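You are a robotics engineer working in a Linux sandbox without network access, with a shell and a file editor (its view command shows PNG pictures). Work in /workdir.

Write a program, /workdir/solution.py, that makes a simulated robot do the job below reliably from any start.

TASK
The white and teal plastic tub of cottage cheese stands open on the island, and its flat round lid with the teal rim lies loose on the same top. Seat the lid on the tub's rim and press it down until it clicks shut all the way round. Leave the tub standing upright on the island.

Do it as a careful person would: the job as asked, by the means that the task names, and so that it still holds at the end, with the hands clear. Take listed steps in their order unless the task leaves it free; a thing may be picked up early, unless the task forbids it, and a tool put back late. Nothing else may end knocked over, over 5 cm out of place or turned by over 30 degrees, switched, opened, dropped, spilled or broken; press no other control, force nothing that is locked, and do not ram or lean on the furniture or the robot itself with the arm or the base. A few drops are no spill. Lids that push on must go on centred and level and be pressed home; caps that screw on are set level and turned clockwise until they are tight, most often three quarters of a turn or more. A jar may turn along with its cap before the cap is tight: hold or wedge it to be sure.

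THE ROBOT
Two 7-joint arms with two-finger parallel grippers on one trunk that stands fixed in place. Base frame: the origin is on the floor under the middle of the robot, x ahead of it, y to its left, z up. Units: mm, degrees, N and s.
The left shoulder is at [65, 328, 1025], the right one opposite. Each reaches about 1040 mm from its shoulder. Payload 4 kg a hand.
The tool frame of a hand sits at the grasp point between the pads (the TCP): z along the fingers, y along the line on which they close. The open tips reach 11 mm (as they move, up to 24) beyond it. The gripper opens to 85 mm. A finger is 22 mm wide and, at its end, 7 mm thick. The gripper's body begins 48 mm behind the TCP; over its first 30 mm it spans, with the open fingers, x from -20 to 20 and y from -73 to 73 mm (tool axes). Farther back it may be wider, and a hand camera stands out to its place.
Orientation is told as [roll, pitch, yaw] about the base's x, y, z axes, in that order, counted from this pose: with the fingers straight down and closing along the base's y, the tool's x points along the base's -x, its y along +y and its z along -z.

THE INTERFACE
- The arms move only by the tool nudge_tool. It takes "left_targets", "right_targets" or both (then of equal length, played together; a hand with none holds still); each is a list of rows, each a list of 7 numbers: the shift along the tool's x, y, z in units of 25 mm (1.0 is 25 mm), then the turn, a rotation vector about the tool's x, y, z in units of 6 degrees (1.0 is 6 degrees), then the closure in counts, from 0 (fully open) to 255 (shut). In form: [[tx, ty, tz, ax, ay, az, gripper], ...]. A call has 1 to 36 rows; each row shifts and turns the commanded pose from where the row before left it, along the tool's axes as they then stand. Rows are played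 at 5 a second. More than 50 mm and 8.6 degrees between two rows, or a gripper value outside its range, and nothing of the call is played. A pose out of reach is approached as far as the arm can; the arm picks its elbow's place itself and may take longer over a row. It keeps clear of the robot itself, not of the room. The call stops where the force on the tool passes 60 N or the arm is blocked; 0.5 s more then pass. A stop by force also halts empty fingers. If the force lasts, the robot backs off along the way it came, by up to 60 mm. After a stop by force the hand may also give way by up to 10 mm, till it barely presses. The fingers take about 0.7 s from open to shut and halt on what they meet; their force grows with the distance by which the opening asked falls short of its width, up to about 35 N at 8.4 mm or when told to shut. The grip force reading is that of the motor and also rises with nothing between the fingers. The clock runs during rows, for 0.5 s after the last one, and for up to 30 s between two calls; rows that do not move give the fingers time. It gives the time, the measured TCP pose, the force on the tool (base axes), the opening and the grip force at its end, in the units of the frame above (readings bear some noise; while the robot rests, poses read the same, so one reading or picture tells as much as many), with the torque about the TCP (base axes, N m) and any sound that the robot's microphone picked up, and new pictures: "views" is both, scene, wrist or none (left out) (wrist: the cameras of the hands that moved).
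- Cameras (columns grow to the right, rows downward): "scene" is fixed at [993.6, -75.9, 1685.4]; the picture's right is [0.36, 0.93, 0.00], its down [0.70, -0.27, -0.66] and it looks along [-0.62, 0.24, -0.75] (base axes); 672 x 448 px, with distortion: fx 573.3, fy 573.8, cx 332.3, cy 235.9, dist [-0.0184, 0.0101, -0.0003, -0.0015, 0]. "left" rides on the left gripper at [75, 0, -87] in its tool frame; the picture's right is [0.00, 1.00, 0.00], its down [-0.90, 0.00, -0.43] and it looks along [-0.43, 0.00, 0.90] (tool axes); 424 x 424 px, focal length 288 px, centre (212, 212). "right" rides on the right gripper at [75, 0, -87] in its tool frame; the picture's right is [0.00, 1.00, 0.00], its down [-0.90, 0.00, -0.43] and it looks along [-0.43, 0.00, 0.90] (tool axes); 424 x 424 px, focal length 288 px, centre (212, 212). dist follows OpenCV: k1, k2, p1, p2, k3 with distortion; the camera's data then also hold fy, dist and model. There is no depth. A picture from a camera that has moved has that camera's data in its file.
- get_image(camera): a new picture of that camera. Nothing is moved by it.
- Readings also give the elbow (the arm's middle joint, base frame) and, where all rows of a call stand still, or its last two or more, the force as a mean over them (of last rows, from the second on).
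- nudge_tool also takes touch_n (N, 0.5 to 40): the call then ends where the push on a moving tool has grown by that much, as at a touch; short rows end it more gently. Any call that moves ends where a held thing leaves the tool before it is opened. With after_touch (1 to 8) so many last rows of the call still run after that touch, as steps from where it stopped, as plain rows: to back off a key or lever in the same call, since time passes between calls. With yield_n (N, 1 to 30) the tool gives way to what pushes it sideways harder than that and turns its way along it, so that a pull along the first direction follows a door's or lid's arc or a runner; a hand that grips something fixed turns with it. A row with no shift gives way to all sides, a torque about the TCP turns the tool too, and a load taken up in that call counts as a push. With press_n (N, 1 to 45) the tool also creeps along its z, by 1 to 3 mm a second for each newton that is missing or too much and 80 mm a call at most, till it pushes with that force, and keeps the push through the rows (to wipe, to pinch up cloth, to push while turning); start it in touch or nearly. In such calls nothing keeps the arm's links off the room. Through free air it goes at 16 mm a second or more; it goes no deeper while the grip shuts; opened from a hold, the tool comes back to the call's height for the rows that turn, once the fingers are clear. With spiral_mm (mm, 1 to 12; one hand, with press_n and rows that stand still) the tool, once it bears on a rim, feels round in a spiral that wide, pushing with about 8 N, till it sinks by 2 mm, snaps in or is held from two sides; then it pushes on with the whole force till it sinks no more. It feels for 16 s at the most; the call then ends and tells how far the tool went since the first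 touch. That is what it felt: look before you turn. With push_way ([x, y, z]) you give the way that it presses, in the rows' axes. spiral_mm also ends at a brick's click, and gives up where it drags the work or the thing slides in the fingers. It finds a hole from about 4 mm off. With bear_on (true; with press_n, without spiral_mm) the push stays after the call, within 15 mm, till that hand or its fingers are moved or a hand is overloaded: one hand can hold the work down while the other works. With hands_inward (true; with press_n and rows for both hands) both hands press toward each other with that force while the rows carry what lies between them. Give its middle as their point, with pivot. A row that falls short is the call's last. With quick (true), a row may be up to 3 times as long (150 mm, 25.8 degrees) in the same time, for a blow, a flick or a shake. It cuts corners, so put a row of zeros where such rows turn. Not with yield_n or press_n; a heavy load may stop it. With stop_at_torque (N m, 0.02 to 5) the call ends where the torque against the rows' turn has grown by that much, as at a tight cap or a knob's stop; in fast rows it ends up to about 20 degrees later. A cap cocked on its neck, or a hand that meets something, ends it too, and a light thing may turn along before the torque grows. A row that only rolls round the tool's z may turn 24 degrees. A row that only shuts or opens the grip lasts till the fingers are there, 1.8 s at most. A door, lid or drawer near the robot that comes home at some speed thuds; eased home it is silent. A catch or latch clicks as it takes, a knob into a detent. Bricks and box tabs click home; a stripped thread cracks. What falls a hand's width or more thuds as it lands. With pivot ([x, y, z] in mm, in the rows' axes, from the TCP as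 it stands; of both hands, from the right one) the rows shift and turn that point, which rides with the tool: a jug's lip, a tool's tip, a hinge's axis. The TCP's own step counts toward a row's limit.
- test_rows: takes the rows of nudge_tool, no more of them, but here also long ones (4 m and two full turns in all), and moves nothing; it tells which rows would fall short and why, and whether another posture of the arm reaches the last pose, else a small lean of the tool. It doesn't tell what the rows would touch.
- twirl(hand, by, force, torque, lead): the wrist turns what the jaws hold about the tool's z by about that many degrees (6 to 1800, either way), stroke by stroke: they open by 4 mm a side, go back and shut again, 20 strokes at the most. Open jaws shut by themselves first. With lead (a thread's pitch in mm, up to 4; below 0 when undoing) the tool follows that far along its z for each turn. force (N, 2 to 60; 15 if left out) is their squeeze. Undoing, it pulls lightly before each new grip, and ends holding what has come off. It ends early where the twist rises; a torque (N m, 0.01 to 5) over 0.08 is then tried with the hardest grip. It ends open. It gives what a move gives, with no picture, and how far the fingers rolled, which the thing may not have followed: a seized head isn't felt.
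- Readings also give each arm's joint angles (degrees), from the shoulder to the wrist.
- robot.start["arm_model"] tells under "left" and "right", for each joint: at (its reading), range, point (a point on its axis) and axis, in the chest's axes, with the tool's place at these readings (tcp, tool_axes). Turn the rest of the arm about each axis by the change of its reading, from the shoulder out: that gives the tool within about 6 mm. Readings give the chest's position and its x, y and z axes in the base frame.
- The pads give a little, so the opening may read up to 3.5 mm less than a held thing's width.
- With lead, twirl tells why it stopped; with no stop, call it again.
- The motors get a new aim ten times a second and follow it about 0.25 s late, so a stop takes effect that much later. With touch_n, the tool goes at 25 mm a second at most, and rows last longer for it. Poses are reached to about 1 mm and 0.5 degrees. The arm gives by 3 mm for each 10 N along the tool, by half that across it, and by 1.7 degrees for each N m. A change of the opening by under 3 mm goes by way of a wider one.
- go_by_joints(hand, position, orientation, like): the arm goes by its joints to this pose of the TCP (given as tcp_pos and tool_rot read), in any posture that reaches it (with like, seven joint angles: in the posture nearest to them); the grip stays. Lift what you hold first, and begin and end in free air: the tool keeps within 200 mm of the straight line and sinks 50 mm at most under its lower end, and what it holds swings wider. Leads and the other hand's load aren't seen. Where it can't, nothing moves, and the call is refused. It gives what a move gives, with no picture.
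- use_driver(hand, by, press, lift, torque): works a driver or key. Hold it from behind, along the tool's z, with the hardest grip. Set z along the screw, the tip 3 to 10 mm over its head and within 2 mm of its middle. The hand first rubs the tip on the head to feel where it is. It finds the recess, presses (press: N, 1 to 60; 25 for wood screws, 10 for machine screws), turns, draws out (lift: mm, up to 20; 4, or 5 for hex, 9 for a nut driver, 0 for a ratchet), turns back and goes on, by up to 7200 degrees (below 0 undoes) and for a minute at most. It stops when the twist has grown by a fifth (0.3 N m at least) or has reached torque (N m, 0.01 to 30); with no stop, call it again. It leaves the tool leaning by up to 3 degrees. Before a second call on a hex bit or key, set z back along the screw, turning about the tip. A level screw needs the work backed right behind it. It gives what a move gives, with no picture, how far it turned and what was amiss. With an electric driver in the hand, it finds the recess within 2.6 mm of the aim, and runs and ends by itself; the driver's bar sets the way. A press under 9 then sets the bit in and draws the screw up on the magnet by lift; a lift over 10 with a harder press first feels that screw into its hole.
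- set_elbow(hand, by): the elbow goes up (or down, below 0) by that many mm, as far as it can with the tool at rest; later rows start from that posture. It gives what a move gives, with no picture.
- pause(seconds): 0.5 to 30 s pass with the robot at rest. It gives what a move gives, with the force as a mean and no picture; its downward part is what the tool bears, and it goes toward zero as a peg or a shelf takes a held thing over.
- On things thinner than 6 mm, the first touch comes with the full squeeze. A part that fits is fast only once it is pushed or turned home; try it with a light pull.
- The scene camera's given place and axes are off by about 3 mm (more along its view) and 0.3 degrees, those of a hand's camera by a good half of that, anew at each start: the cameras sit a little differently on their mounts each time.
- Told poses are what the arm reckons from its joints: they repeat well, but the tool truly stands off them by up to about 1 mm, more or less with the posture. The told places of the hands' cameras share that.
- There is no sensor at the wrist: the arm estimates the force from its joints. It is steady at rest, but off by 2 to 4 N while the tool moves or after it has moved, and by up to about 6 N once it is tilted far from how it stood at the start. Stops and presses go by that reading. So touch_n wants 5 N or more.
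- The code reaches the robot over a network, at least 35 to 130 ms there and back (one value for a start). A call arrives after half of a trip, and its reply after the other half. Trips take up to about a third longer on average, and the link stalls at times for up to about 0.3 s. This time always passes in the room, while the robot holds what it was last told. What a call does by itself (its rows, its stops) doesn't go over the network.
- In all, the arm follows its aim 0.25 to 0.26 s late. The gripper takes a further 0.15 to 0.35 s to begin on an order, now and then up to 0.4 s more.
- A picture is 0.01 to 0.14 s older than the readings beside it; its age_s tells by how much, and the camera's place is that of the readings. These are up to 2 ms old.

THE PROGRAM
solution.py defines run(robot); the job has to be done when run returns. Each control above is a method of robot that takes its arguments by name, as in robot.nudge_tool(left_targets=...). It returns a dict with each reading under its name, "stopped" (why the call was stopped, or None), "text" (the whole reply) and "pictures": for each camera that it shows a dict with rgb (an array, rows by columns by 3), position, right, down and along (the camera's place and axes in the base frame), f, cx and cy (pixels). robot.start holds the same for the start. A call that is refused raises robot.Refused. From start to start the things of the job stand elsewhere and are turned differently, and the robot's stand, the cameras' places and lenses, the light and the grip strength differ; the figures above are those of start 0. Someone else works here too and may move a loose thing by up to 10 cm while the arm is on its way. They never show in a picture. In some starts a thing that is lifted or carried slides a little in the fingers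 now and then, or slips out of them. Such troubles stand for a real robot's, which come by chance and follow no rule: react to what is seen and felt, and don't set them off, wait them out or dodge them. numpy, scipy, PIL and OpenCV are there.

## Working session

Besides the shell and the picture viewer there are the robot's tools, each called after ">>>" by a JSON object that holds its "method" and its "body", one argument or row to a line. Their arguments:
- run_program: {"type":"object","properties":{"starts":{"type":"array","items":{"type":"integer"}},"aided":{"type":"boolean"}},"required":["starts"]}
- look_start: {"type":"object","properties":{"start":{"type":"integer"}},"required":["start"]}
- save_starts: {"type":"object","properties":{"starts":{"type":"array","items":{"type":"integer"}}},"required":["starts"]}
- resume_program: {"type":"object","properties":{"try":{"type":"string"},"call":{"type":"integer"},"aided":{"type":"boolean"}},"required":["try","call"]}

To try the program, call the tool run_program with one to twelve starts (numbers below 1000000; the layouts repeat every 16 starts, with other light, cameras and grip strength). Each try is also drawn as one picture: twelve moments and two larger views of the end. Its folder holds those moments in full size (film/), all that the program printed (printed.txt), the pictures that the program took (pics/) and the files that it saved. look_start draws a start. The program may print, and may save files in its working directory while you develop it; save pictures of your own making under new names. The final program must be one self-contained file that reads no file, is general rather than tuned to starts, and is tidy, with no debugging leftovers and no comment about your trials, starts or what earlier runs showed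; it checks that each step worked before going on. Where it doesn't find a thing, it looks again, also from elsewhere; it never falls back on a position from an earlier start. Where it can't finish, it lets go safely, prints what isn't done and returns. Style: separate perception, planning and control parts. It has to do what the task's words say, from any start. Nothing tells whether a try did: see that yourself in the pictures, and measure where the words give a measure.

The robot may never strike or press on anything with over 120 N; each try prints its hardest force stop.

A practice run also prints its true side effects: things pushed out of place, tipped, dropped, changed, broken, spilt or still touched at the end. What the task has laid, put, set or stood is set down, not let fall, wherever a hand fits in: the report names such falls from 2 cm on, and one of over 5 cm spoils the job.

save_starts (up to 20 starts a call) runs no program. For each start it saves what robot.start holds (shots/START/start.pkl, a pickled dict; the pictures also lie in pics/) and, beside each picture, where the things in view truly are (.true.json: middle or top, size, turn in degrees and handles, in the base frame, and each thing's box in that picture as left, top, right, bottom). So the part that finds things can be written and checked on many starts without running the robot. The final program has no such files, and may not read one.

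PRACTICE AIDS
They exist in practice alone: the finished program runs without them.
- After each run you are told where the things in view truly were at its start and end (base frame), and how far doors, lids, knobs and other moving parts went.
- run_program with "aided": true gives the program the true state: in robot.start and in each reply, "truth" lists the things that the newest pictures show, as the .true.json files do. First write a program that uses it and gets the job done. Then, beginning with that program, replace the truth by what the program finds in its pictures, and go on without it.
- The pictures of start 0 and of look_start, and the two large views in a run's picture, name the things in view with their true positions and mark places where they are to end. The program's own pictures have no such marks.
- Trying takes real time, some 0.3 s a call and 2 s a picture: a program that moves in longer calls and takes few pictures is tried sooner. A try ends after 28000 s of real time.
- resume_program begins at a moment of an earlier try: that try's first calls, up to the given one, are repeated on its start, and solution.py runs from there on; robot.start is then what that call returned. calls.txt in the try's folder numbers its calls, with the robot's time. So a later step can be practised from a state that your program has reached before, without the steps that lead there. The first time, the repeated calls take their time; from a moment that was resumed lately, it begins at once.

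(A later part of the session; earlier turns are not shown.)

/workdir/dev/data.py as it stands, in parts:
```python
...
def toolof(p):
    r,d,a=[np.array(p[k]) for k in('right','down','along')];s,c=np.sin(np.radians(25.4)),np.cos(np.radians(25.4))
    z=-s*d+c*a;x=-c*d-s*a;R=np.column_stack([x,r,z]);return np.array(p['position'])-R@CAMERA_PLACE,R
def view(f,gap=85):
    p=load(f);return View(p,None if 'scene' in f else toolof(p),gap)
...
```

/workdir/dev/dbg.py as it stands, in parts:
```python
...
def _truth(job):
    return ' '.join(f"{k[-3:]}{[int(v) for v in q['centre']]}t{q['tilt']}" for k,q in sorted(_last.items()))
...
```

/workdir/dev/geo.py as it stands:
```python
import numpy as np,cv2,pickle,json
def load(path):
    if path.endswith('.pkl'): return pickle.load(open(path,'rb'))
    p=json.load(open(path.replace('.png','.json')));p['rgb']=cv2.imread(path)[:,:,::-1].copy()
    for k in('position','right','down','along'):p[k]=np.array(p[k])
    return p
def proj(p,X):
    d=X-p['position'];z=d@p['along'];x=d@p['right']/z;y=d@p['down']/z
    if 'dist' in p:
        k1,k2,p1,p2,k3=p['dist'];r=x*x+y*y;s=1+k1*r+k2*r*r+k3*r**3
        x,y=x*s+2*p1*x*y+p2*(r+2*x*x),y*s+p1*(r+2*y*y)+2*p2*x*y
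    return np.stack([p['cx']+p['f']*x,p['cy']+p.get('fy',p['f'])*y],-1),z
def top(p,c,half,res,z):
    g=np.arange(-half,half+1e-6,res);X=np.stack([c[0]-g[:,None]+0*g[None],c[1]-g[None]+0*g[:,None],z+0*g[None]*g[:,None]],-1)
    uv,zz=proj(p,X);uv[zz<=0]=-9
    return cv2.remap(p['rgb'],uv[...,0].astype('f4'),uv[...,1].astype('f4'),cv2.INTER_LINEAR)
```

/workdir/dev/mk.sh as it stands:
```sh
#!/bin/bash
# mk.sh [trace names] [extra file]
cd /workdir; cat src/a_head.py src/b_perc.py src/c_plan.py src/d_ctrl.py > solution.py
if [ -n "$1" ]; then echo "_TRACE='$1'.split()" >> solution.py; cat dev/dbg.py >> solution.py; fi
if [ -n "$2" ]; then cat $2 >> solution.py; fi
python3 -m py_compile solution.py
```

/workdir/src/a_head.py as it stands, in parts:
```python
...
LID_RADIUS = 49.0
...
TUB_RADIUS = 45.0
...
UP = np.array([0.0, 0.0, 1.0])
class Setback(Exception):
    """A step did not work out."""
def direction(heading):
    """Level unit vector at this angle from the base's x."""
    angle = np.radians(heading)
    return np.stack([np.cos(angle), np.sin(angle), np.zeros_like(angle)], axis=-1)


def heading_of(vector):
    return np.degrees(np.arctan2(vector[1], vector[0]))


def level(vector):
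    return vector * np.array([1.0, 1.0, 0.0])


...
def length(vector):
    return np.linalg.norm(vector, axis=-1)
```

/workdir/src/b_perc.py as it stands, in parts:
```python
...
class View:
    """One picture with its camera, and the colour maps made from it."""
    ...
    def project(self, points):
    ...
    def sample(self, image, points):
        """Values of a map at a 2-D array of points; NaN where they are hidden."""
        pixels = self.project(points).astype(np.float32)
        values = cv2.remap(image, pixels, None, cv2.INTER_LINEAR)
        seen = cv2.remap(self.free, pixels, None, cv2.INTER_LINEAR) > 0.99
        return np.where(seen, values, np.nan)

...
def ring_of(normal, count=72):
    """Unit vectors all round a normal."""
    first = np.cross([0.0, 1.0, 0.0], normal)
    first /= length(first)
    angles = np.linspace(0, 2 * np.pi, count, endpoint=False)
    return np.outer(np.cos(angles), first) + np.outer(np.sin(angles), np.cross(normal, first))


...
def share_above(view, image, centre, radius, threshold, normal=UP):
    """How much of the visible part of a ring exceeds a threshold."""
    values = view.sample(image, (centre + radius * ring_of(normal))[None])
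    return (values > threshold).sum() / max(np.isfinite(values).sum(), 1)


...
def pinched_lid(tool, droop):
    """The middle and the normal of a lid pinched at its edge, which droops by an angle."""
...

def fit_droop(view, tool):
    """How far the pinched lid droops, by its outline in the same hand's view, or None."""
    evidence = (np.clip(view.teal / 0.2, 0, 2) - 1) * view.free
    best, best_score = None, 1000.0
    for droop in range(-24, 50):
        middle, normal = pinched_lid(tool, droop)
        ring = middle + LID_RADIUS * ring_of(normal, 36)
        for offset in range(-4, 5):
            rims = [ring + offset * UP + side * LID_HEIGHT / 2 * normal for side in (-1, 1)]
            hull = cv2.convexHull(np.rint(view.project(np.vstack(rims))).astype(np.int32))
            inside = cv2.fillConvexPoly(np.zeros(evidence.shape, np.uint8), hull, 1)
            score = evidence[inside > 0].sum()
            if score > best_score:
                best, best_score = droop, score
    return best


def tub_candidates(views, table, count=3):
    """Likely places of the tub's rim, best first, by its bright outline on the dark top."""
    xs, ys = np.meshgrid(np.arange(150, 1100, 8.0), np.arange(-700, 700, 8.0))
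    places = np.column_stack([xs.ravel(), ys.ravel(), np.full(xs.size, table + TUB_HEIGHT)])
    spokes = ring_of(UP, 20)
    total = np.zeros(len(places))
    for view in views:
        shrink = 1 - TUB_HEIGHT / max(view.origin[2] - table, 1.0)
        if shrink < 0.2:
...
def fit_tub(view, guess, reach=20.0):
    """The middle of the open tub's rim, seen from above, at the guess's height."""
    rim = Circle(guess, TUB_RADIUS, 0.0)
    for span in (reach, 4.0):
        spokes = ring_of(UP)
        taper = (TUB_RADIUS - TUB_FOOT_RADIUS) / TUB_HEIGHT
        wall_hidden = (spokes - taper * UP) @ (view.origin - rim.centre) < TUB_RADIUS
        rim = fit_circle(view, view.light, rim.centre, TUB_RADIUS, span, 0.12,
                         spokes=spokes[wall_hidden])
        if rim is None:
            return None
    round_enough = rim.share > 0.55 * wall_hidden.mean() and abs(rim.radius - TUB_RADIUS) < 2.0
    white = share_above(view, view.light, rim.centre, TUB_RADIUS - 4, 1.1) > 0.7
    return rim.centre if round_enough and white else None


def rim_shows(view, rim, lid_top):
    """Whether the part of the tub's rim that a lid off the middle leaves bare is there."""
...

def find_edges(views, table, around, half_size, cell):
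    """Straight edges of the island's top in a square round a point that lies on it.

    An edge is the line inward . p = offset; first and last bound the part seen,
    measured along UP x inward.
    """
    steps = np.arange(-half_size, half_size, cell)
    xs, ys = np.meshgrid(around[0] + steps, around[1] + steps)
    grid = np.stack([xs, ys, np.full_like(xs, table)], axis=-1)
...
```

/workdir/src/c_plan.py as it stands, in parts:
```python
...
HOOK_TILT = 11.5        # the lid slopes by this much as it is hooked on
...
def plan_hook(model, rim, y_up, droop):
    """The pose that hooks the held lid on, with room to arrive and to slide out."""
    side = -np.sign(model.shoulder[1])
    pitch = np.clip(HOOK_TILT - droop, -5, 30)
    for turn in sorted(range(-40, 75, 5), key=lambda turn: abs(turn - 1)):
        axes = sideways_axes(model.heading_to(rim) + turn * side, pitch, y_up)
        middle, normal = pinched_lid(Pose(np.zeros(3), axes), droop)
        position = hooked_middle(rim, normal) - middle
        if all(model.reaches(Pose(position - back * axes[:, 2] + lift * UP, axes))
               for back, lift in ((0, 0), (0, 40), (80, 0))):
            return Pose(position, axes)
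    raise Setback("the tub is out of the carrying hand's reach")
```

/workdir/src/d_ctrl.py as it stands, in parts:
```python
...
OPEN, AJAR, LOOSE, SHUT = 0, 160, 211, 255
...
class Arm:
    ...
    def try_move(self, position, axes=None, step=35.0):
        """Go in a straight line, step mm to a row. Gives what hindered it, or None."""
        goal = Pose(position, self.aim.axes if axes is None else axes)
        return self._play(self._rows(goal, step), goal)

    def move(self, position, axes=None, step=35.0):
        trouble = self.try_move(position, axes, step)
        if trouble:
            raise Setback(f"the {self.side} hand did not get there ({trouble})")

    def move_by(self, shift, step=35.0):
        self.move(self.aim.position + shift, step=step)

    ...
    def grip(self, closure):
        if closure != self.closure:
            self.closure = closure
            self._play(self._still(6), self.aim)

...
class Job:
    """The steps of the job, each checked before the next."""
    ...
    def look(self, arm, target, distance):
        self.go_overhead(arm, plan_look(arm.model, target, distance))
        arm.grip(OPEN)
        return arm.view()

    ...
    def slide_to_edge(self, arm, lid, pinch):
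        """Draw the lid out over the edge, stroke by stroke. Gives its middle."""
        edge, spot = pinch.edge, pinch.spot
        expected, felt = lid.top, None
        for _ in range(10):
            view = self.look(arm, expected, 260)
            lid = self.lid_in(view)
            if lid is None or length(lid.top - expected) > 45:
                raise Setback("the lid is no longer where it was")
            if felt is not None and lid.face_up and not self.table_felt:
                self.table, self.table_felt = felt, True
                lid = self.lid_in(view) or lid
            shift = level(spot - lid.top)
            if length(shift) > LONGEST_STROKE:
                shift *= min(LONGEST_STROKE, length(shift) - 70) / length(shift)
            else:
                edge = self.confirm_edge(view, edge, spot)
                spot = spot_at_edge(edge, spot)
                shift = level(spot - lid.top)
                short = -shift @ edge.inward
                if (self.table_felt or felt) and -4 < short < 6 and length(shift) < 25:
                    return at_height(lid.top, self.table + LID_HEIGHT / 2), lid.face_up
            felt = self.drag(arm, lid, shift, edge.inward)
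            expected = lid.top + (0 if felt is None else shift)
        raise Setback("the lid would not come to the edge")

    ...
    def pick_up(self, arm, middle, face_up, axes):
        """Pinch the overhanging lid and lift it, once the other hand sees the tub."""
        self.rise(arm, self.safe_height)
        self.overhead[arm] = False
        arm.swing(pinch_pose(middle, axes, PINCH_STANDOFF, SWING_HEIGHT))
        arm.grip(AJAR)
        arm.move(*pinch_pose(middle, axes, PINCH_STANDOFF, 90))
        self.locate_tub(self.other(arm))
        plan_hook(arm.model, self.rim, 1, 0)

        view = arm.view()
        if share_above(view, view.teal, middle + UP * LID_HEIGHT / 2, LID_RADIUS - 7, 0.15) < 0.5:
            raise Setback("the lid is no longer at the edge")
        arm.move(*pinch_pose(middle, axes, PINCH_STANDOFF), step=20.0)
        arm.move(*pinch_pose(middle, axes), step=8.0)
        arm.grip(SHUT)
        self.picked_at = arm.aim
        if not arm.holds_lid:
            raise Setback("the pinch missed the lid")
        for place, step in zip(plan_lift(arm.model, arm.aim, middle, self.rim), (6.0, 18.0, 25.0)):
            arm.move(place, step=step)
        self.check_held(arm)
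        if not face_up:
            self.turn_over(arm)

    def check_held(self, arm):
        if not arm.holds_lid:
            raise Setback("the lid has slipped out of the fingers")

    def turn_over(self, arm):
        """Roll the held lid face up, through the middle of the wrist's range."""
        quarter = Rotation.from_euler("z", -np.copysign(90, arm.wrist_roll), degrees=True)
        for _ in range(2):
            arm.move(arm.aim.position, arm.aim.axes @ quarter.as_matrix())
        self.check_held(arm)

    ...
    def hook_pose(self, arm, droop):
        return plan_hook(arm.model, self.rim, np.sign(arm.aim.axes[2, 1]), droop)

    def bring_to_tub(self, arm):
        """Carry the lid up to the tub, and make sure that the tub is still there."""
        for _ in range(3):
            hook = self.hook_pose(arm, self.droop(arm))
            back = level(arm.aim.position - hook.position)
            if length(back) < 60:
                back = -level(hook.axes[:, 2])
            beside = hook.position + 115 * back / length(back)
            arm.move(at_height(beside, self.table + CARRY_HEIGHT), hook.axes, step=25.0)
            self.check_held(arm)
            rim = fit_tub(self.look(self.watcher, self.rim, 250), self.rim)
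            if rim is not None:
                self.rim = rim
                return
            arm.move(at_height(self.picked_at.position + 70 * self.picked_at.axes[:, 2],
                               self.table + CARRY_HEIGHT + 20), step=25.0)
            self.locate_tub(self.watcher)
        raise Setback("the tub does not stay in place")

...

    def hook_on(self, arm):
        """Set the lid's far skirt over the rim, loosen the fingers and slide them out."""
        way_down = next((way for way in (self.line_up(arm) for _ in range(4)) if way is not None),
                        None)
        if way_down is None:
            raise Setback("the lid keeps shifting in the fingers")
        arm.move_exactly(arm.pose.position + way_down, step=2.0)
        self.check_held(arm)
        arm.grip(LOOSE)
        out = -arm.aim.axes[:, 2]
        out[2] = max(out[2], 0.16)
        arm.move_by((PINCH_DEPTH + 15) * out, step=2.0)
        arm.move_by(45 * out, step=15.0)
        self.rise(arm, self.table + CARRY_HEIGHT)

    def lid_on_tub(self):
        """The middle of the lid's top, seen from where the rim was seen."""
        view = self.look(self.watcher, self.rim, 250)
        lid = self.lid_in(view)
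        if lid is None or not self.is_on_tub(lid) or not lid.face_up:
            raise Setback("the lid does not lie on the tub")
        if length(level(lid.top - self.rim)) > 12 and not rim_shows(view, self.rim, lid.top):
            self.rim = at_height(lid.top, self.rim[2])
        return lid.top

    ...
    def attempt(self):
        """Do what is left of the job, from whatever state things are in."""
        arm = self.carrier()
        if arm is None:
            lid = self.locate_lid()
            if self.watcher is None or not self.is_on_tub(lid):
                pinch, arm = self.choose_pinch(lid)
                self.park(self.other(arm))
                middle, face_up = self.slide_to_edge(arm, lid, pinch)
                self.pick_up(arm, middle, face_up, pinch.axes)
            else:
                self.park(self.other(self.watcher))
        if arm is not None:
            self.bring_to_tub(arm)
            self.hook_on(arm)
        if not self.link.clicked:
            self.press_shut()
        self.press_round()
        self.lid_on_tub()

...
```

View /workdir/dev/v.png

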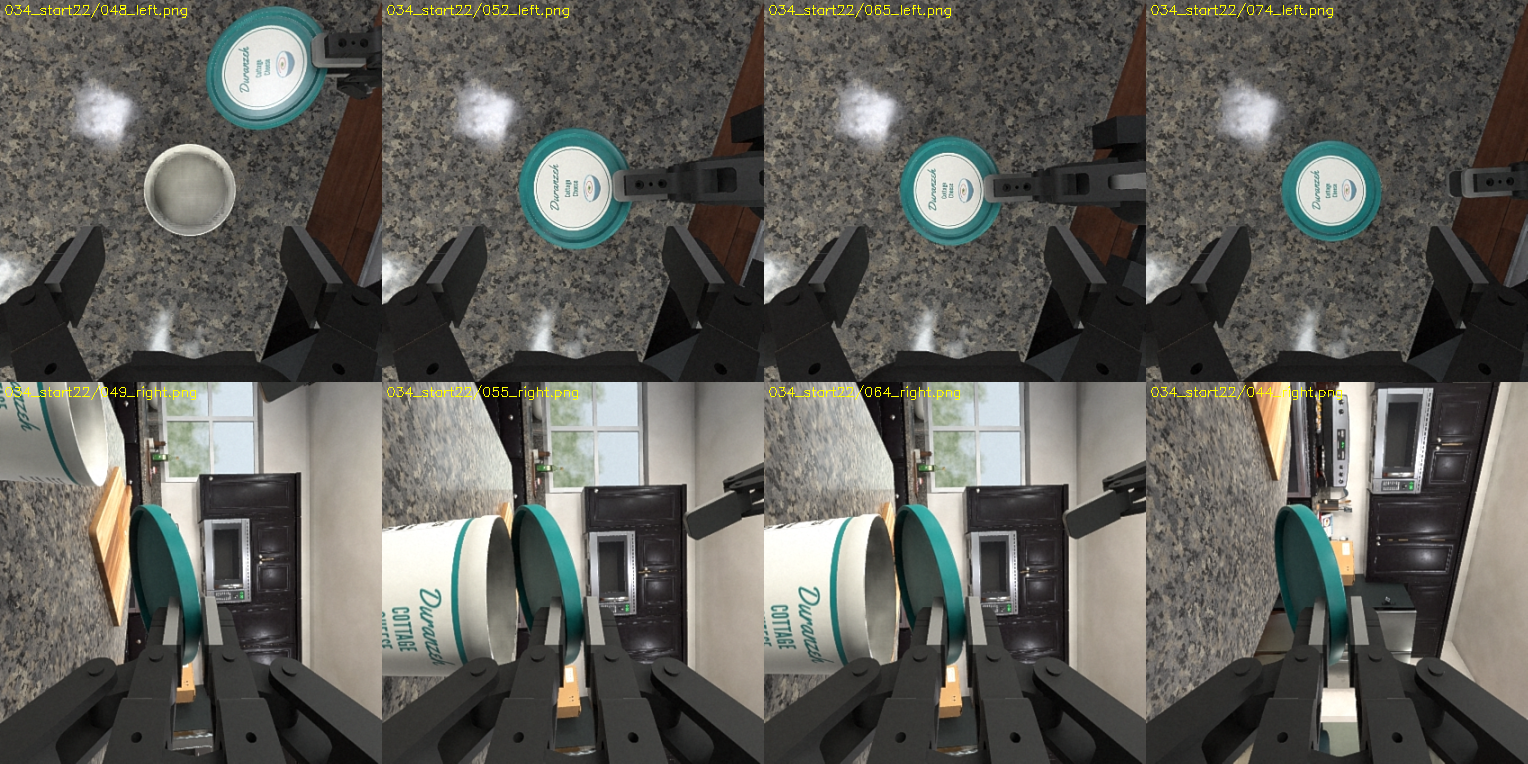

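```bash
cd /workdir && cat dev/data.py; cat runs/034_start22/pics/055_right.json | head -c 900; echo; ls runs/034_start22/pics | head -8; cat dev/t5.py
```

```text
import sys,glob,json,pickle,re
sys.path.insert(0,'/workdir/dev')
from geo import load
exec(open('/workdir/src/a_head.py').read()+open('/workdir/src/b_perc.py').read())
def toolof(p):
    r,d,a=[np.array(p[k]) for k in('right','down','along')];s,c=np.sin(np.radians(25.4)),np.cos(np.radians(25.4))
    z=-s*d+c*a;x=-c*d-s*a;R=np.column_stack([x,r,z]);return np.array(p['position'])-R@CAMERA_PLACE,R
def view(f,gap=85):
    p=load(f);return View(p,None if 'scene' in f else toolof(p),gap)
def truth(s):
    t={}
    for c in('scene','left','right'):
        for q in json.load(open(f'/workdir/shots/{s}/pics/000_{c}.true.json'))['things']:t[q['name']]=np.array(q['centre'])
    return t.get('lid',np.array([714,-134,919.])),t['dairy tub']
RUNS={int(d.split('start')[1]):d for d in glob.glob('/workdir/runs/01[12]_start*')}
np.set_printoptions(precision=1,suppress=True,linewidth=200)
{"position": [420.7, 1.6, 1051.4], "right": [-0.0335, -0.0844, 0.9958], "down": [0.6544, -0.7549, -0.0419], "along": [0.7554, 0.6502, 0.0807], "f": 288.3, "cx": 212.0, "cy": 212.0, "age_s": 0.022}
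000_left.json
000_left.png
000_right.json
000_right.png
000_scene.json
000_scene.png
001_right.json
001_right.png
exec(open('/workdir/dev/data.py').read())
import time
ims=[]
for f in sorted(glob.glob('runs/032_start4/pics/*right.png'))[-7:]:
    v=view(f,9.5);tool=toolof(load(f));t=time.time();d=fit_droop(v,tool);print(f,d,round(time.time()-t,2))
    im=np.dstack([np.clip(v.teal*300,0,255)]*2+[(1-v.free)*120]).astype(np.uint8)
    m,n=pinched_lid(tool,d or 0);ring=m+49*ring_of(n,72)
    for s in(-1,1): cv2.polylines(im,[np.rint(v.project(ring+s*4.75*n)).astype(np.int32)],True,(0,0,255))
    ims.append(cv2.resize(im[100:350,120:300],None,fx=1.6,fy=1.6))
cv2.imwrite('/tmp/m1.png',np.hstack(ims[:5]))
```

```bash
cd /workdir && cat > dev/t6.py <<'E'
exec(open('/workdir/dev/data.py').read())
rows=[];ims=[]
for d in sorted(glob.glob('runs/03[134]_start*')):
    txt=open(d+'/printed.txt').read()
    m=re.findall(r'locate_tub \[ *([-\d.]+) +([-\d.]+) +([-\d.]+)',txt)
    if not m: continue
    rim=np.array(m[-1],float)
    fs=sorted(glob.glob(d+'/pics/*right.png'))
    f=fs[-1];p=load(f);tool=toolof(p);v=view(f,9.5)
    if length(level(tool[0]-rim))>80: print(d,'far');continue
    spokes=ring_of(UP);facing=spokes[spokes@level(v.origin-rim)>TUB_RADIUS+25]
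    depths=np.arange(4,30)
    pts=rim+(TUB_RADIUS-1.5)*facing[:,None]-depths[:,None]*UP
    s=v.sample(v.teal,pts)
    prof=np.nanmean(s,axis=0)
    def share(r):
        facing=spokes[spokes@level(v.origin-r)>TUB_RADIUS+25]
        pts=r+(TUB_RADIUS-1.5)*facing[:,None]-np.arange(6,15)[:,None]*UP
        s=v.sample(v.teal,pts); return (s>0.2).any(axis=1).sum()/max(np.isfinite(s).all(axis=1).sum(),1)
    print(d[5:],'depth',depths[np.nanargmax(prof)],round(np.nanmax(prof),2),len(facing),'share',round(share(rim),2),[ [round(share(rim+k*direction(h)),2) for h in range(0,360,60)] for k in (20,40)])
E
python3 dev/t6.py 2>&1 | sed 's/np.float64//g; s/[()]//g'
cat > dev/t7.py <<'E'
exec(open('/workdir/dev/data.py').read())
ims=[]
for f in sys.argv[1:]:
    v=view(f,9.5);tool=toolof(load(f));d=fit_droop(v,tool);print(f,d)
    im=np.dstack([np.clip(v.teal*300,0,255)]*2+[(1-v.free)*120]).astype(np.uint8)
    m,n=pinched_lid(tool,d or 0);ring=m+49*ring_of(n,72)
    for s in(-1,1): cv2.polylines(im,[np.rint(v.project(ring+s*4.75*n)).astype(np.int32)],True,(0,0,255))
    ims.append(cv2.resize(im[100:350,60:300],None,fx=1.6,fy=1.6))
cv2.imwrite('/workdir/dev/v.png',np.hstack(ims))
E
P=runs/034_start22/pics; python3 dev/t7.py $P/051_right.png $P/055_right.png $P/064_right.png
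```

```text
runs/031_start3 far
runs/031_start4 far
runs/031_start5 far
runs/031_start6 far
runs/031_start7 far
runs/031_start9 far
033_start10 depth 12 0.51 25 share 0.95 [[0.0, 0.0, 0.36, 0.27, 0.25, 0.53], [0.0, 0.0, 0.15, 0.04, 0.0, 0.36]]
033_start11 depth 14 0.59 26 share 1.0 [[0.0, 0.0, 0.35, 0.48, 0.75, 0.29], [0.0, 0.0, 0.19, 0.09, 0.69, 0.17]]
033_start12 depth 13 0.6 26 share 1.05 [[0.0, 0.04, 0.4, 0.0, 0.8, 0.31], [0.0, 0.0, 0.23, 0.0, 0.33, 0.08]]
033_start13 depth 12 0.47 26 share 1.0 [[0.0, 0.18, 0.52, 0.0, 0.8, 0.2], [0.0, 0.04, 0.28, 0.0, 0.64, 0.0]]
033_start14 depth 13 0.43 25 share 0.95 [[0.0, 0.09, 0.48, 0.0, 0.8, 0.19], [0.0, 0.0, 0.24, 0.0, 0.64, 0.0]]
033_start15 depth 13 0.57 26 share 1.0 [[0.0, 0.08, 0.44, 0.0, 0.81, 0.18], [0.0, 0.0, 0.24, 0.0, 0.54, 0.0]]
033_start4 depth 16 0.58 26 share 0.3 [[0.0, 0.0, 0.36, 0.33, 0.8, 0.0], [0.0, 0.0, 0.24, 0.18, 0.73, 0.0]]
033_start8 depth 11 0.47 25 share 0.9 [[0.0, 0.17, 0.44, 0.0, 0.8, 0.24], [0.0, 0.0, 0.24, 0.0, 0.55, 0.0]]
034_start16 depth 13 0.45 26 share 0.89 [[0.0, 0.14, 0.4, 0.05, 1.0, 0.13], [0.0, 0.0, 0.23, 0.0, 0.55, 0.0]]
034_start17 depth 13 0.59 26 share 1.0 [[0.0, 0.05, 0.4, 0.3, 0.75, 0.33], [0.0, 0.0, 0.23, 0.0, 0.17, 0.17]]
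034_start18 depth 15 0.55 26 share 0.47 [[0.0, 0.0, 0.16, 0.59, 0.88, 0.36], [0.0, 0.0, 0.07, 0.25, 0.0, 0.27]]
034_start19 depth 10 0.44 26 share 0.9 [[0.0, 0.1, 0.35, 0.39, 0.35, 0.73], [0.0, 0.0, 0.19, 0.04, 0.07, 0.5]]
034_start20 depth 14 0.57 25 share 0.95 [[0.0, 0.08, 0.4, 0.37, 0.87, 0.19], [0.0, 0.0, 0.24, 0.17, 0.67, 0.0]]
034_start21 depth 13 0.56 25 share 1.0 [[0.0, 0.09, 0.44, 0.2, 0.75, 0.24], [0.0, 0.0, 0.32, 0.0, 0.46, 0.08]]
034_start22 depth 11 0.65 25 share 1.0 [[0.0, 0.0, 0.55, 0.33, 1.07, 0.67], [0.0, 0.0, 0.23, 0.25, 0.27, 0.44]]
034_start23 depth 15 0.59 26 share 0.9 [[0.0, 0.0, 0.38, 0.11, 0.81, 0.0], [0.0, 0.0, 0.2, 0.0, 0.55, 0.0]]
034_start24 depth 12 0.49 25 share 0.95 [[0.0, 0.21, 0.44, 0.0, 0.8, 0.12], [0.0, 0.04, 0.25, 0.06, 0.5, 0.0]]
034_start25 depth 11 0.6 26 share 1.0 [[0.0, 0.28, 0.5, 0.0, 0.8, 0.22], [0.0, 0.08, 0.28, 0.0, 0.64, 0.0]]
034_start26 depth 16 0.55 26 share 0.0 [[0.0, 0.0, 0.2, 0.59, 1.0, 0.27], [0.0, 0.0, 0.12, 0.22, 0.15, 0.17]]
034_start27 depth 13 0.51 25 share 1.0 [[0.0, 0.0, 0.44, 0.37, 0.8, 0.4], [0.0, 0.0, 0.24, 0.05, 0.67, 0.2]]
runs/034_start22/pics/051_right.png 24
runs/034_start22/pics/055_right.png 13
runs/034_start22/pics/064_right.png 24
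```

View /workdir/dev/v.png

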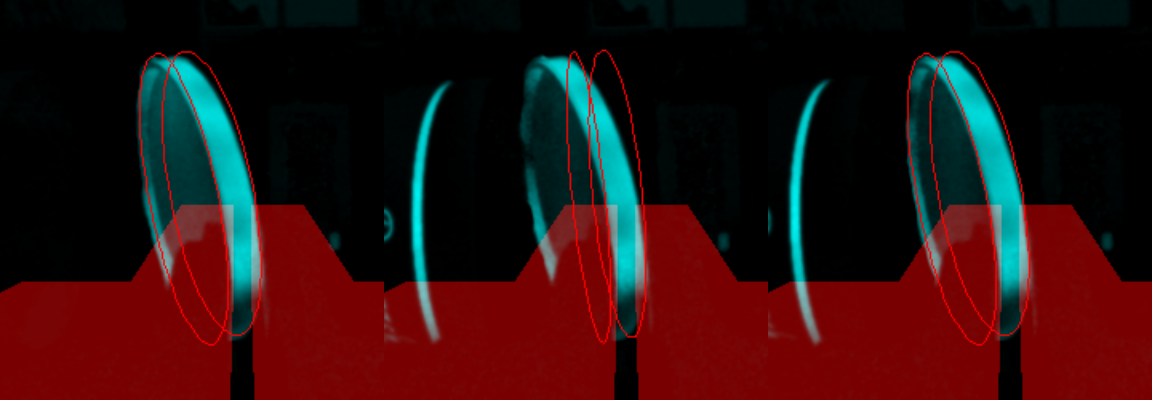

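```bash
cd /workdir && cat > dev/t8.py <<'E'
exec(open('/workdir/dev/data.py').read())
import inspect
src=open('/workdir/src/b_perc.py').read();src=src[src.index('def fit_droop'):src.index('def tub_candidates')]
fits={}
for th in(0.2,0.12,0.08):
    g=dict(globals());exec(src.replace('view.teal / 0.2',f'view.teal / {th}'),g);fits[th]=g['fit_droop']
for d in sorted(glob.glob('runs/03[1234]_start*')):
    out=[]
    for f in sorted(glob.glob(d+'/pics/*right.png')):
        tool=toolof(load(f))
        if tool[1][2,2]<-0.4 or tool[0][2]<1025: continue
        v=view(f,9.5);out.append('/'.join(str(fits[t](v,tool)) for t in fits))
    if out: print(d[5:],' '.join(out))
E
python3 dev/t8.py
cat > dev/t9.py <<'E'
exec(open('/workdir/dev/data.py').read())
def count(before,after,rim,ahead):
    spokes=ring_of(UP,36);spokes=spokes[spokes@ahead>-0.8]
    points=rim+spokes[:,None]*np.arange(56,80,4)[:,None]
    was,now=before.sample(before.light,points),after.sample(after.light,points)
    teal=np.maximum(before.sample(before.teal,points),after.sample(after.teal,points))
    return int(((now>1.25)&(now-was>0.35)&(teal<0.15)).sum())
for d in sorted(glob.glob('runs/03[34]_start*')):
    txt=open(d+'/printed.txt').read()
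    rim=np.array(re.findall(r'locate_tub \[ *([-\d.]+) +([-\d.]+) +([-\d.]+)',txt)[-1],float)
    last=sorted(glob.glob(d+'/pics/*right.png'))[-1];ahead=toolof(load(last))[1][:,2];n=int(last.split('/')[-1][:3])
    L=sorted(glob.glob(d+'/pics/*left.png'));L=[f for f in L if int(f.split('/')[-1][:3])<=n+1]
    fb=[f for f in L[2:] if fit_tub(view(f),rim) is not None][-1];fa=L[-1]
    b,a=view(fb),view(fa);res=[]
    pb,pa=load(fb),load(fa)
    for k in(12,25,60,100):
        r=[]
        for h in(0,90,-120):
            sh=k*direction(heading_of(ahead)+h);dp=b.project(rim+sh)-b.project(rim)
            M=np.float32([[1,0,dp[0]],[0,1,dp[1]]]);m=np.zeros((424,424),np.uint8)
            cv2.fillConvexPoly(m,np.rint(b.project(rim+45*ring_of(UP))).astype(np.int32),1)
            im=cv2.warpAffine(pb['rgb'],M,(424,424));m=cv2.warpAffine(m,M,(424,424))>0
            lid=np.zeros((424,424),np.uint8);cv2.fillConvexPoly(lid,np.rint(b.project(rim+[0,0,12]+3*ahead+49*ring_of(UP))).astype(np.int32),1)
            q=dict(pa);q['rgb']=np.where((m&(lid==0))[...,None],im,pa['rgb'])
            r.append(count(b,View(q,toolof(q)),rim,ahead))
        res.append(r)
    print(d[5:],fb[-12:-4],fa[-12:-4],count(b,a,rim,ahead),res)
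E
python3 dev/t9.py
```

```text
032_start4 15/16/16 15/16/16 15/16/16 15/16/16
033_start10 1/3/3 2/2/2 2/2/3 1/3/3
033_start11 0/2/2 2/2/2 2/2/2 1/1/1
033_start12 2/2/2 3/3/3 3/3/3 2/2/2
033_start13 3/3/3 3/3/3 3/3/3 3/3/4
033_start14 1/1/1 4/4/4 2/4/4 2/4/4
033_start15 1/1/1 3/4/4 3/4/4 3/4/4
033_start4 2/2/2 2/2/2 2/2/2 2/2/1
033_start8 0/0/0 0/0/0 0/0/0 0/0/-1
034_start16 0/0/0 0/0/0 3/3/0 3/2/2
034_start17 0/0/0 0/0/2 0/0/0 -1/-1/-1
034_start18 1/1/1 1/1/1 2/2/2 2/2/2
034_start19 0/0/0 1/1/1 1/1/1 1/1/1
034_start20 2/2/2 3/4/4 3/4/4 3/4/4
034_start21 0/0/0 0/0/0 0/0/0 0/0/-1
034_start22 25/25/26 24/24/24 24/24/24 13/24/24 24/24/25 24/24/24 24/24/24
034_start23 1/1/1 3/3/3 2/2/2 2/2/2
034_start24 0/0/0 -2/1/1 -2/-2/0 0/0/0
034_start25 1/1/1 1/3/3 3/4/4 3/4/4
034_start26 2/2/2 3/3/3 3/3/3 3/3/3
034_start27 2/0/0 0/-1/0 0/0/0 0/3/3
033_start10 062_left 070_left 0 [[6, 5, 4], [24, 28, 25], [44, 44, 40], [18, 22, 16]]
033_start11 048_left 059_left 0 [[5, 5, 5], [22, 20, 23], [33, 37, 35], [17, 20, 15]]
033_start12 071_left 071_left 0 [[0, 0, 0], [15, 9, 14], [32, 41, 33], [6, 18, 13]]
033_start13 071_left 071_left 0 [[0, 0, 0], [12, 8, 5], [29, 39, 33], [1, 10, 11]]
033_start14 070_left 070_left 0 [[0, 0, 0], [3, 6, 9], [14, 39, 35], [0, 10, 10]]
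033_start15 057_left 057_left 0 [[0, 0, 0], [10, 11, 9], [27, 39, 35], [5, 11, 10]]
033_start4 062_left 071_left 0 [[3, 5, 5], [12, 25, 24], [28, 44, 36], [11, 19, 19]]
033_start8 086_left 086_left 0 [[0, 0, 0], [5, 5, 17], [19, 43, 38], [3, 12, 12]]
034_start16 070_left 070_left 0 [[0, 0, 0], [15, 9, 12], [30, 40, 37], [4, 14, 12]]
034_start17 062_left 070_left 0 [[3, 3, 5], [17, 6, 23], [32, 18, 32], [10, 19, 7]]
034_start18 048_left 056_left 0 [[5, 5, 5], [20, 19, 22], [37, 31, 32], [13, 22, 11]]
034_start19 062_left 071_left 0 [[6, 6, 5], [17, 28, 25], [50, 44, 40], [24, 24, 21]]
034_start20 073_left 073_left 0 [[0, 0, 0], [9, 7, 12], [25, 40, 35], [3, 15, 10]]
034_start21 056_left 056_left 0 [[0, 0, 0], [15, 9, 12], [38, 42, 36], [5, 16, 10]]
034_start22 048_left 065_left 0 [[4, 3, 4], [18, 24, 22], [47, 43, 35], [19, 21, 17]]
034_start23 060_left 060_left 0 [[0, 0, 0], [11, 8, 6], [31, 37, 34], [5, 10, 11]]
034_start24 101_left 101_left 0 [[0, 0, 0], [3, 4, 15], [10, 43, 35], [1, 14, 10]]
034_start25 062_left 072_left 0 [[2, 3, 1], [17, 9, 19], [24, 18, 32], [8, 11, 8]]
034_start26 048_left 052_left 0 [[4, 5, 5], [20, 29, 25], [44, 43, 35], [22, 22, 22]]
034_start27 074_left 074_left 0 [[0, 0, 0], [12, 8, 9], [38, 38, 32], [6, 12, 12]]
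```

```bash
cd /workdir && python3 - <<'E'
import re
p='src/b_perc.py';s=open(p).read()
s=s.replace("np.clip(view.teal / 0.2, 0, 2) - 1","np.clip(view.teal / 0.11, 0, 2) - 1")
s=s.replace("""    white = share_above(view, view.light, rim.centre, TUB_RADIUS - 4, 1.1) > 0.7
    return rim.centre if round_enough and white else None
""","""    white = share_above(view, view.light, rim.centre, TUB_RADIUS - 4, 1.1) > 0.7
    lid_like = any(share_above(view, view.teal, rim.centre, TUB_RADIUS + offset, 0.2) > 0.6
                   for offset in (-4, 5))
    return rim.centre if round_enough and white and not lid_like else None
""")
s=s.replace('''def find_edges(''','''def tub_emerged(before, after, rim, ahead):
    """Whether, between two views from one place, the tub came out from under the held lid."""
    spokes = ring_of(UP, 36)
    points = rim + spokes[spokes @ ahead > -0.8, None] * (LID_RADIUS + np.arange(7, 31, 4))[:, None]
    was, now = (view.sample(view.light, points) for view in (before, after))
    teal = np.maximum(*(view.sample(view.teal, points) for view in (before, after)))
    return ((now > 1.25) & (now - was > 0.35) & (teal < 0.15)).sum() > 5


def find_edges(''')
open(p,'w').write(s)
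E
python3 dev/t9.py; cat dev/t3.py | head -40
```

```text
033_start10 062_left 070_left 0 [[6, 5, 4], [24, 28, 25], [44, 44, 40], [18, 22, 16]]
033_start11 048_left 059_left 0 [[5, 5, 5], [22, 20, 23], [33, 37, 35], [17, 20, 15]]
033_start12 062_left 071_left 0 [[5, 4, 5], [14, 26, 23], [33, 46, 34], [16, 23, 18]]
033_start13 062_left 071_left 0 [[4, 5, 4], [15, 20, 22], [32, 39, 37], [7, 19, 14]]
033_start14 062_left 070_left 0 [[0, 2, 5], [7, 21, 25], [23, 44, 39], [3, 20, 18]]
033_start15 047_left 057_left 0 [[3, 4, 3], [13, 15, 18], [13, 28, 32], [7, 18, 8]]
033_start4 062_left 071_left 0 [[3, 5, 5], [12, 25, 24], [28, 44, 36], [11, 19, 19]]
033_start8 079_left 086_left 0 [[1, 5, 5], [9, 27, 24], [22, 42, 35], [8, 18, 19]]
034_start16 062_left 070_left 0 [[5, 4, 6], [16, 26, 25], [30, 43, 39], [11, 21, 15]]
034_start17 062_left 070_left 0 [[3, 3, 5], [17, 6, 23], [32, 18, 32], [10, 19, 7]]
034_start18 048_left 056_left 0 [[5, 5, 5], [20, 19, 22], [37, 31, 32], [13, 22, 11]]
034_start19 062_left 071_left 0 [[6, 6, 5], [17, 28, 25], [50, 44, 40], [24, 24, 21]]
034_start20 062_left 073_left 0 [[3, 3, 5], [12, 20, 24], [25, 42, 35], [9, 22, 17]]
034_start21 048_left 056_left 0 [[4, 5, 3], [17, 20, 24], [37, 40, 33], [16, 22, 13]]
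034_start22 048_left 065_left 0 [[4, 3, 4], [18, 24, 22], [47, 43, 35], [19, 21, 17]]
034_start23 049_left 060_left 0 [[5, 4, 5], [25, 29, 23], [36, 48, 41], [16, 22, 20]]
034_start24 092_left 101_left 0 [[1, 4, 5], [6, 24, 23], [15, 40, 30], [4, 17, 20]]
034_start25 062_left 072_left 0 [[2, 3, 1], [17, 9, 19], [24, 18, 32], [8, 11, 8]]
034_start26 048_left 052_left 0 [[4, 5, 5], [20, 29, 25], [44, 43, 35], [22, 22, 22]]
034_start27 063_left 074_left 0 [[5, 4, 4], [15, 23, 21], [42, 40, 31], [17, 21, 17]]
from data import *
exec(open('/workdir/src/c_plan.py').read())
import time
for s in sorted(RUNS):
    lid,tub=truth(s);fs=sorted(glob.glob(RUNS[s]+'/pics/*.png'));R=[f for f in fs if 'right' in f];L=[f for f in fs if 'left' in f]
    st=pickle.load(open(f'/workdir/shots/{s}/start.pkl','rb'))
    E=find_edges([view(R[0]),view(L[0]),view(R[1]),view(R[2])],914,lid,450,4.0);rim=at_height(tub,1023.3)
    M={h:ArmModel(st['arm_model'][h],np.array(st['chest position'])) for h in('right','left')}
    o=''
    for h,m in M.items():
        t=time.time();p=plan_pinch(m,E,lid,rim)
        if p:
            o+=f" {h} cost{p.cost:.0f} {p.spot[:2]} h{heading_of(p.axes[:,2]):.0f} y{p.axes[2,1]:.0f} q{m.posture(pinch_pose(p.spot,p.axes,40,240)).round()}"
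            k=plan_hook(m,rim,p.axes[2,1]);o+=f" hook{heading_of(k.axes[:,2]):.0f} {time.time()-t:.1f}s"
    print(s,o)
print(hooked_label(np.zeros(3),sideways_axes(0.,9.5,1)))
```

```bash
cd /workdir && python3 - <<'E'
p='src/b_perc.py';s=open(p).read()
s=s.replace("""    points = rim + spokes[spokes @ ahead > -0.8, None] * (LID_RADIUS + np.arange(7, 31, 4))[:, None]
""","""    radii = LID_RADIUS + np.arange(7, 31, 4)
    points = rim + spokes[spokes @ ahead > -0.8, None] * radii[:, None]
""").replace("(teal < 0.15)).sum() > 5","(teal < 0.15)).sum() > 3")
open(p,'w').write(s)
p='src/c_plan.py';s=open(p).read()
s=s.replace("np.clip(HOOK_TILT - droop, -5, 30)","np.clip(HOOK_TILT - droop, -12, 30)")
open(p,'w').write(s)
p='src/d_ctrl.py';s=open(p).read()
s=s.replace('''            if felt is not None and lid.face_up and not self.table_felt:
''','''            followed = felt is not None and length(lid.top - expected) < 20
            if followed and lid.face_up and not self.table_felt:
''')
s=s.replace("if (self.table_felt or felt) and -4 < short","if (self.table_felt or followed) and -4 < short")
s=s.replace('''        """Carry the lid up to the tub, and make sure that the tub is still there."""
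''','''        """Carry the lid up to the tub. Gives a view that shows the tub still there."""
''')
s=s.replace('''            rim = fit_tub(self.look(self.watcher, self.rim, 250), self.rim)
            if rim is not None:
                self.rim = rim
                return
''','''            view = self.look(self.watcher, self.rim, 250)
            rim = fit_tub(view, self.rim)
            if rim is not None:
                self.rim = rim
                return view
''')
s=s.replace('''    def hook_on(self, arm):
''','''    def hook_on(self, arm, open_tub):
''')
s=s.replace('''        self.check_held(arm)
        arm.grip(LOOSE)
''','''        self.check_held(arm)
        if tub_emerged(open_tub, self.watcher.view(), self.rim, arm.aim.axes[:, 2]):
            raise Setback("the tub is no longer under the lid")
        arm.grip(LOOSE)
''')
s=s.replace('''            self.bring_to_tub(arm)
            self.hook_on(arm)
''','''            self.hook_on(arm, self.bring_to_tub(arm))
''')
open(p,'w').write(s)
E
cat > dev/fault.py <<'E'

# ---- fault injection (dev only) ----
import traceback
_run=run
def _once(name,fault,after=False):
    f=getattr(Job,name);state={'n':0}
    def g(self,*a,**k):
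        if state['n']==0 and not after:
            state['n']=1;r=fault(self,*a,**k)
            if r is not None: a=r
        out=f(self,*a,**k)
        if state['n']==0 and after:
            state['n']=1;fault(self,*a,**k)
        return out
    setattr(Job,name,g)
def _drop(job,arm,*a):
    arm.grip(100);arm.try_move(arm.aim.position-40*arm.aim.axes[:,2]);arm.grip(SHUT);arm.view()
    print('   INJECT drop',_truth(job))
def _flipdrop(job,arm,*a):
    job.turn_over(arm);arm.move_by(-110*UP);_drop(job,arm)
def _dropover(job,arm,*a):
    h=job.hook_pose(arm,0);arm.move(h.position+14*UP+_OFF@np.array([level(h.axes[:,2]),np.cross(UP,h.axes[:,2])]),h.axes);_drop(job,arm)
def _rimoff(job,arm,*a):
    job.rim=job.rim+np.array([-50,70,0]);print('   INJECT rim')
def _lidoff(job,arm,middle,face_up,axes):
    print('   INJECT lid');return (arm,middle+70*np.cross(UP,axes[:,2]),face_up,axes)
def _sag(job,arm,*a):
    arm.grip(_SAG);arm.grip(SHUT);arm.view();print('   INJECT sag',arm.gap,_truth(job))
def _never(job,*a,**k): raise Setback('injected')
_OFF=np.array([0,0.]);_SAG=210
def run(robot):
    global _OFF,_SAG,plan_pinch
    tub=[q for q in robot.start['truth'] if q['name']=='dairy tub'][0]['centre']
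    key=min(_KEYS,key=lambda k:length(np.array(_KEYS[k])-tub[:2]));mode=_MODES.get(key,'');print('MODE',key,mode)
    m=mode.split()
    if m[0]=='drop': _once('bring_to_tub',_drop)
    if m[0]=='flip': _once('bring_to_tub',_flipdrop)
    if m[0]=='beside': _once('hook_on',_drop)
    if m[0]=='over': _OFF=np.array(m[1:],float);_once('hook_on',_dropover)
    if m[0]=='rim': _once('bring_to_tub',_rimoff)
    if m[0]=='lid': _once('pick_up',_lidoff)
    if m[0]=='sag': _SAG=int(m[1]);_once('bring_to_tub',_sag)
    if m[0]=='never': Job.line_up=_never
    if m[0]=='left':
        pp=plan_pinch;plan_pinch=lambda model,*a: pp(model,*a) if model.shoulder[1]>0 else None
    if m[0]=='blind':
        fl=Job.lid_in;cnt={'n':0}
        def li(self,v):
            cnt['n']+=1
            return None if cnt['n']<=int(m[1]) else fl(self,v)
        Job.lid_in=li
    _run(robot)
_KEYS={0:(709,247),1:(498,257),2:(479,175),3:(545,59),4:(774,223),5:(637,131),6:(544,95),7:(737,262),8:(701,-67),9:(778,-21),10:(452,398),11:(593,104)}
E
cat > dev/fm.sh <<'E'
#!/bin/bash
cd /workdir; (cat dev/fault.py; echo "_MODES=$1") > /tmp/x.py; dev/mk.sh "${2:-locate_lid choose_pinch pick_up hook_on press_shut}" /tmp/x.py
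E
chmod +x dev/fm.sh
dev/fm.sh "{0:'drop',1:'flip',2:'beside',3:'over 18 0',4:'over -12 15',5:'rim',6:'lid',7:'sag 205',8:'left',9:'never',10:'blind 5',11:'sag 195'}"
```

```text
(no output)
```

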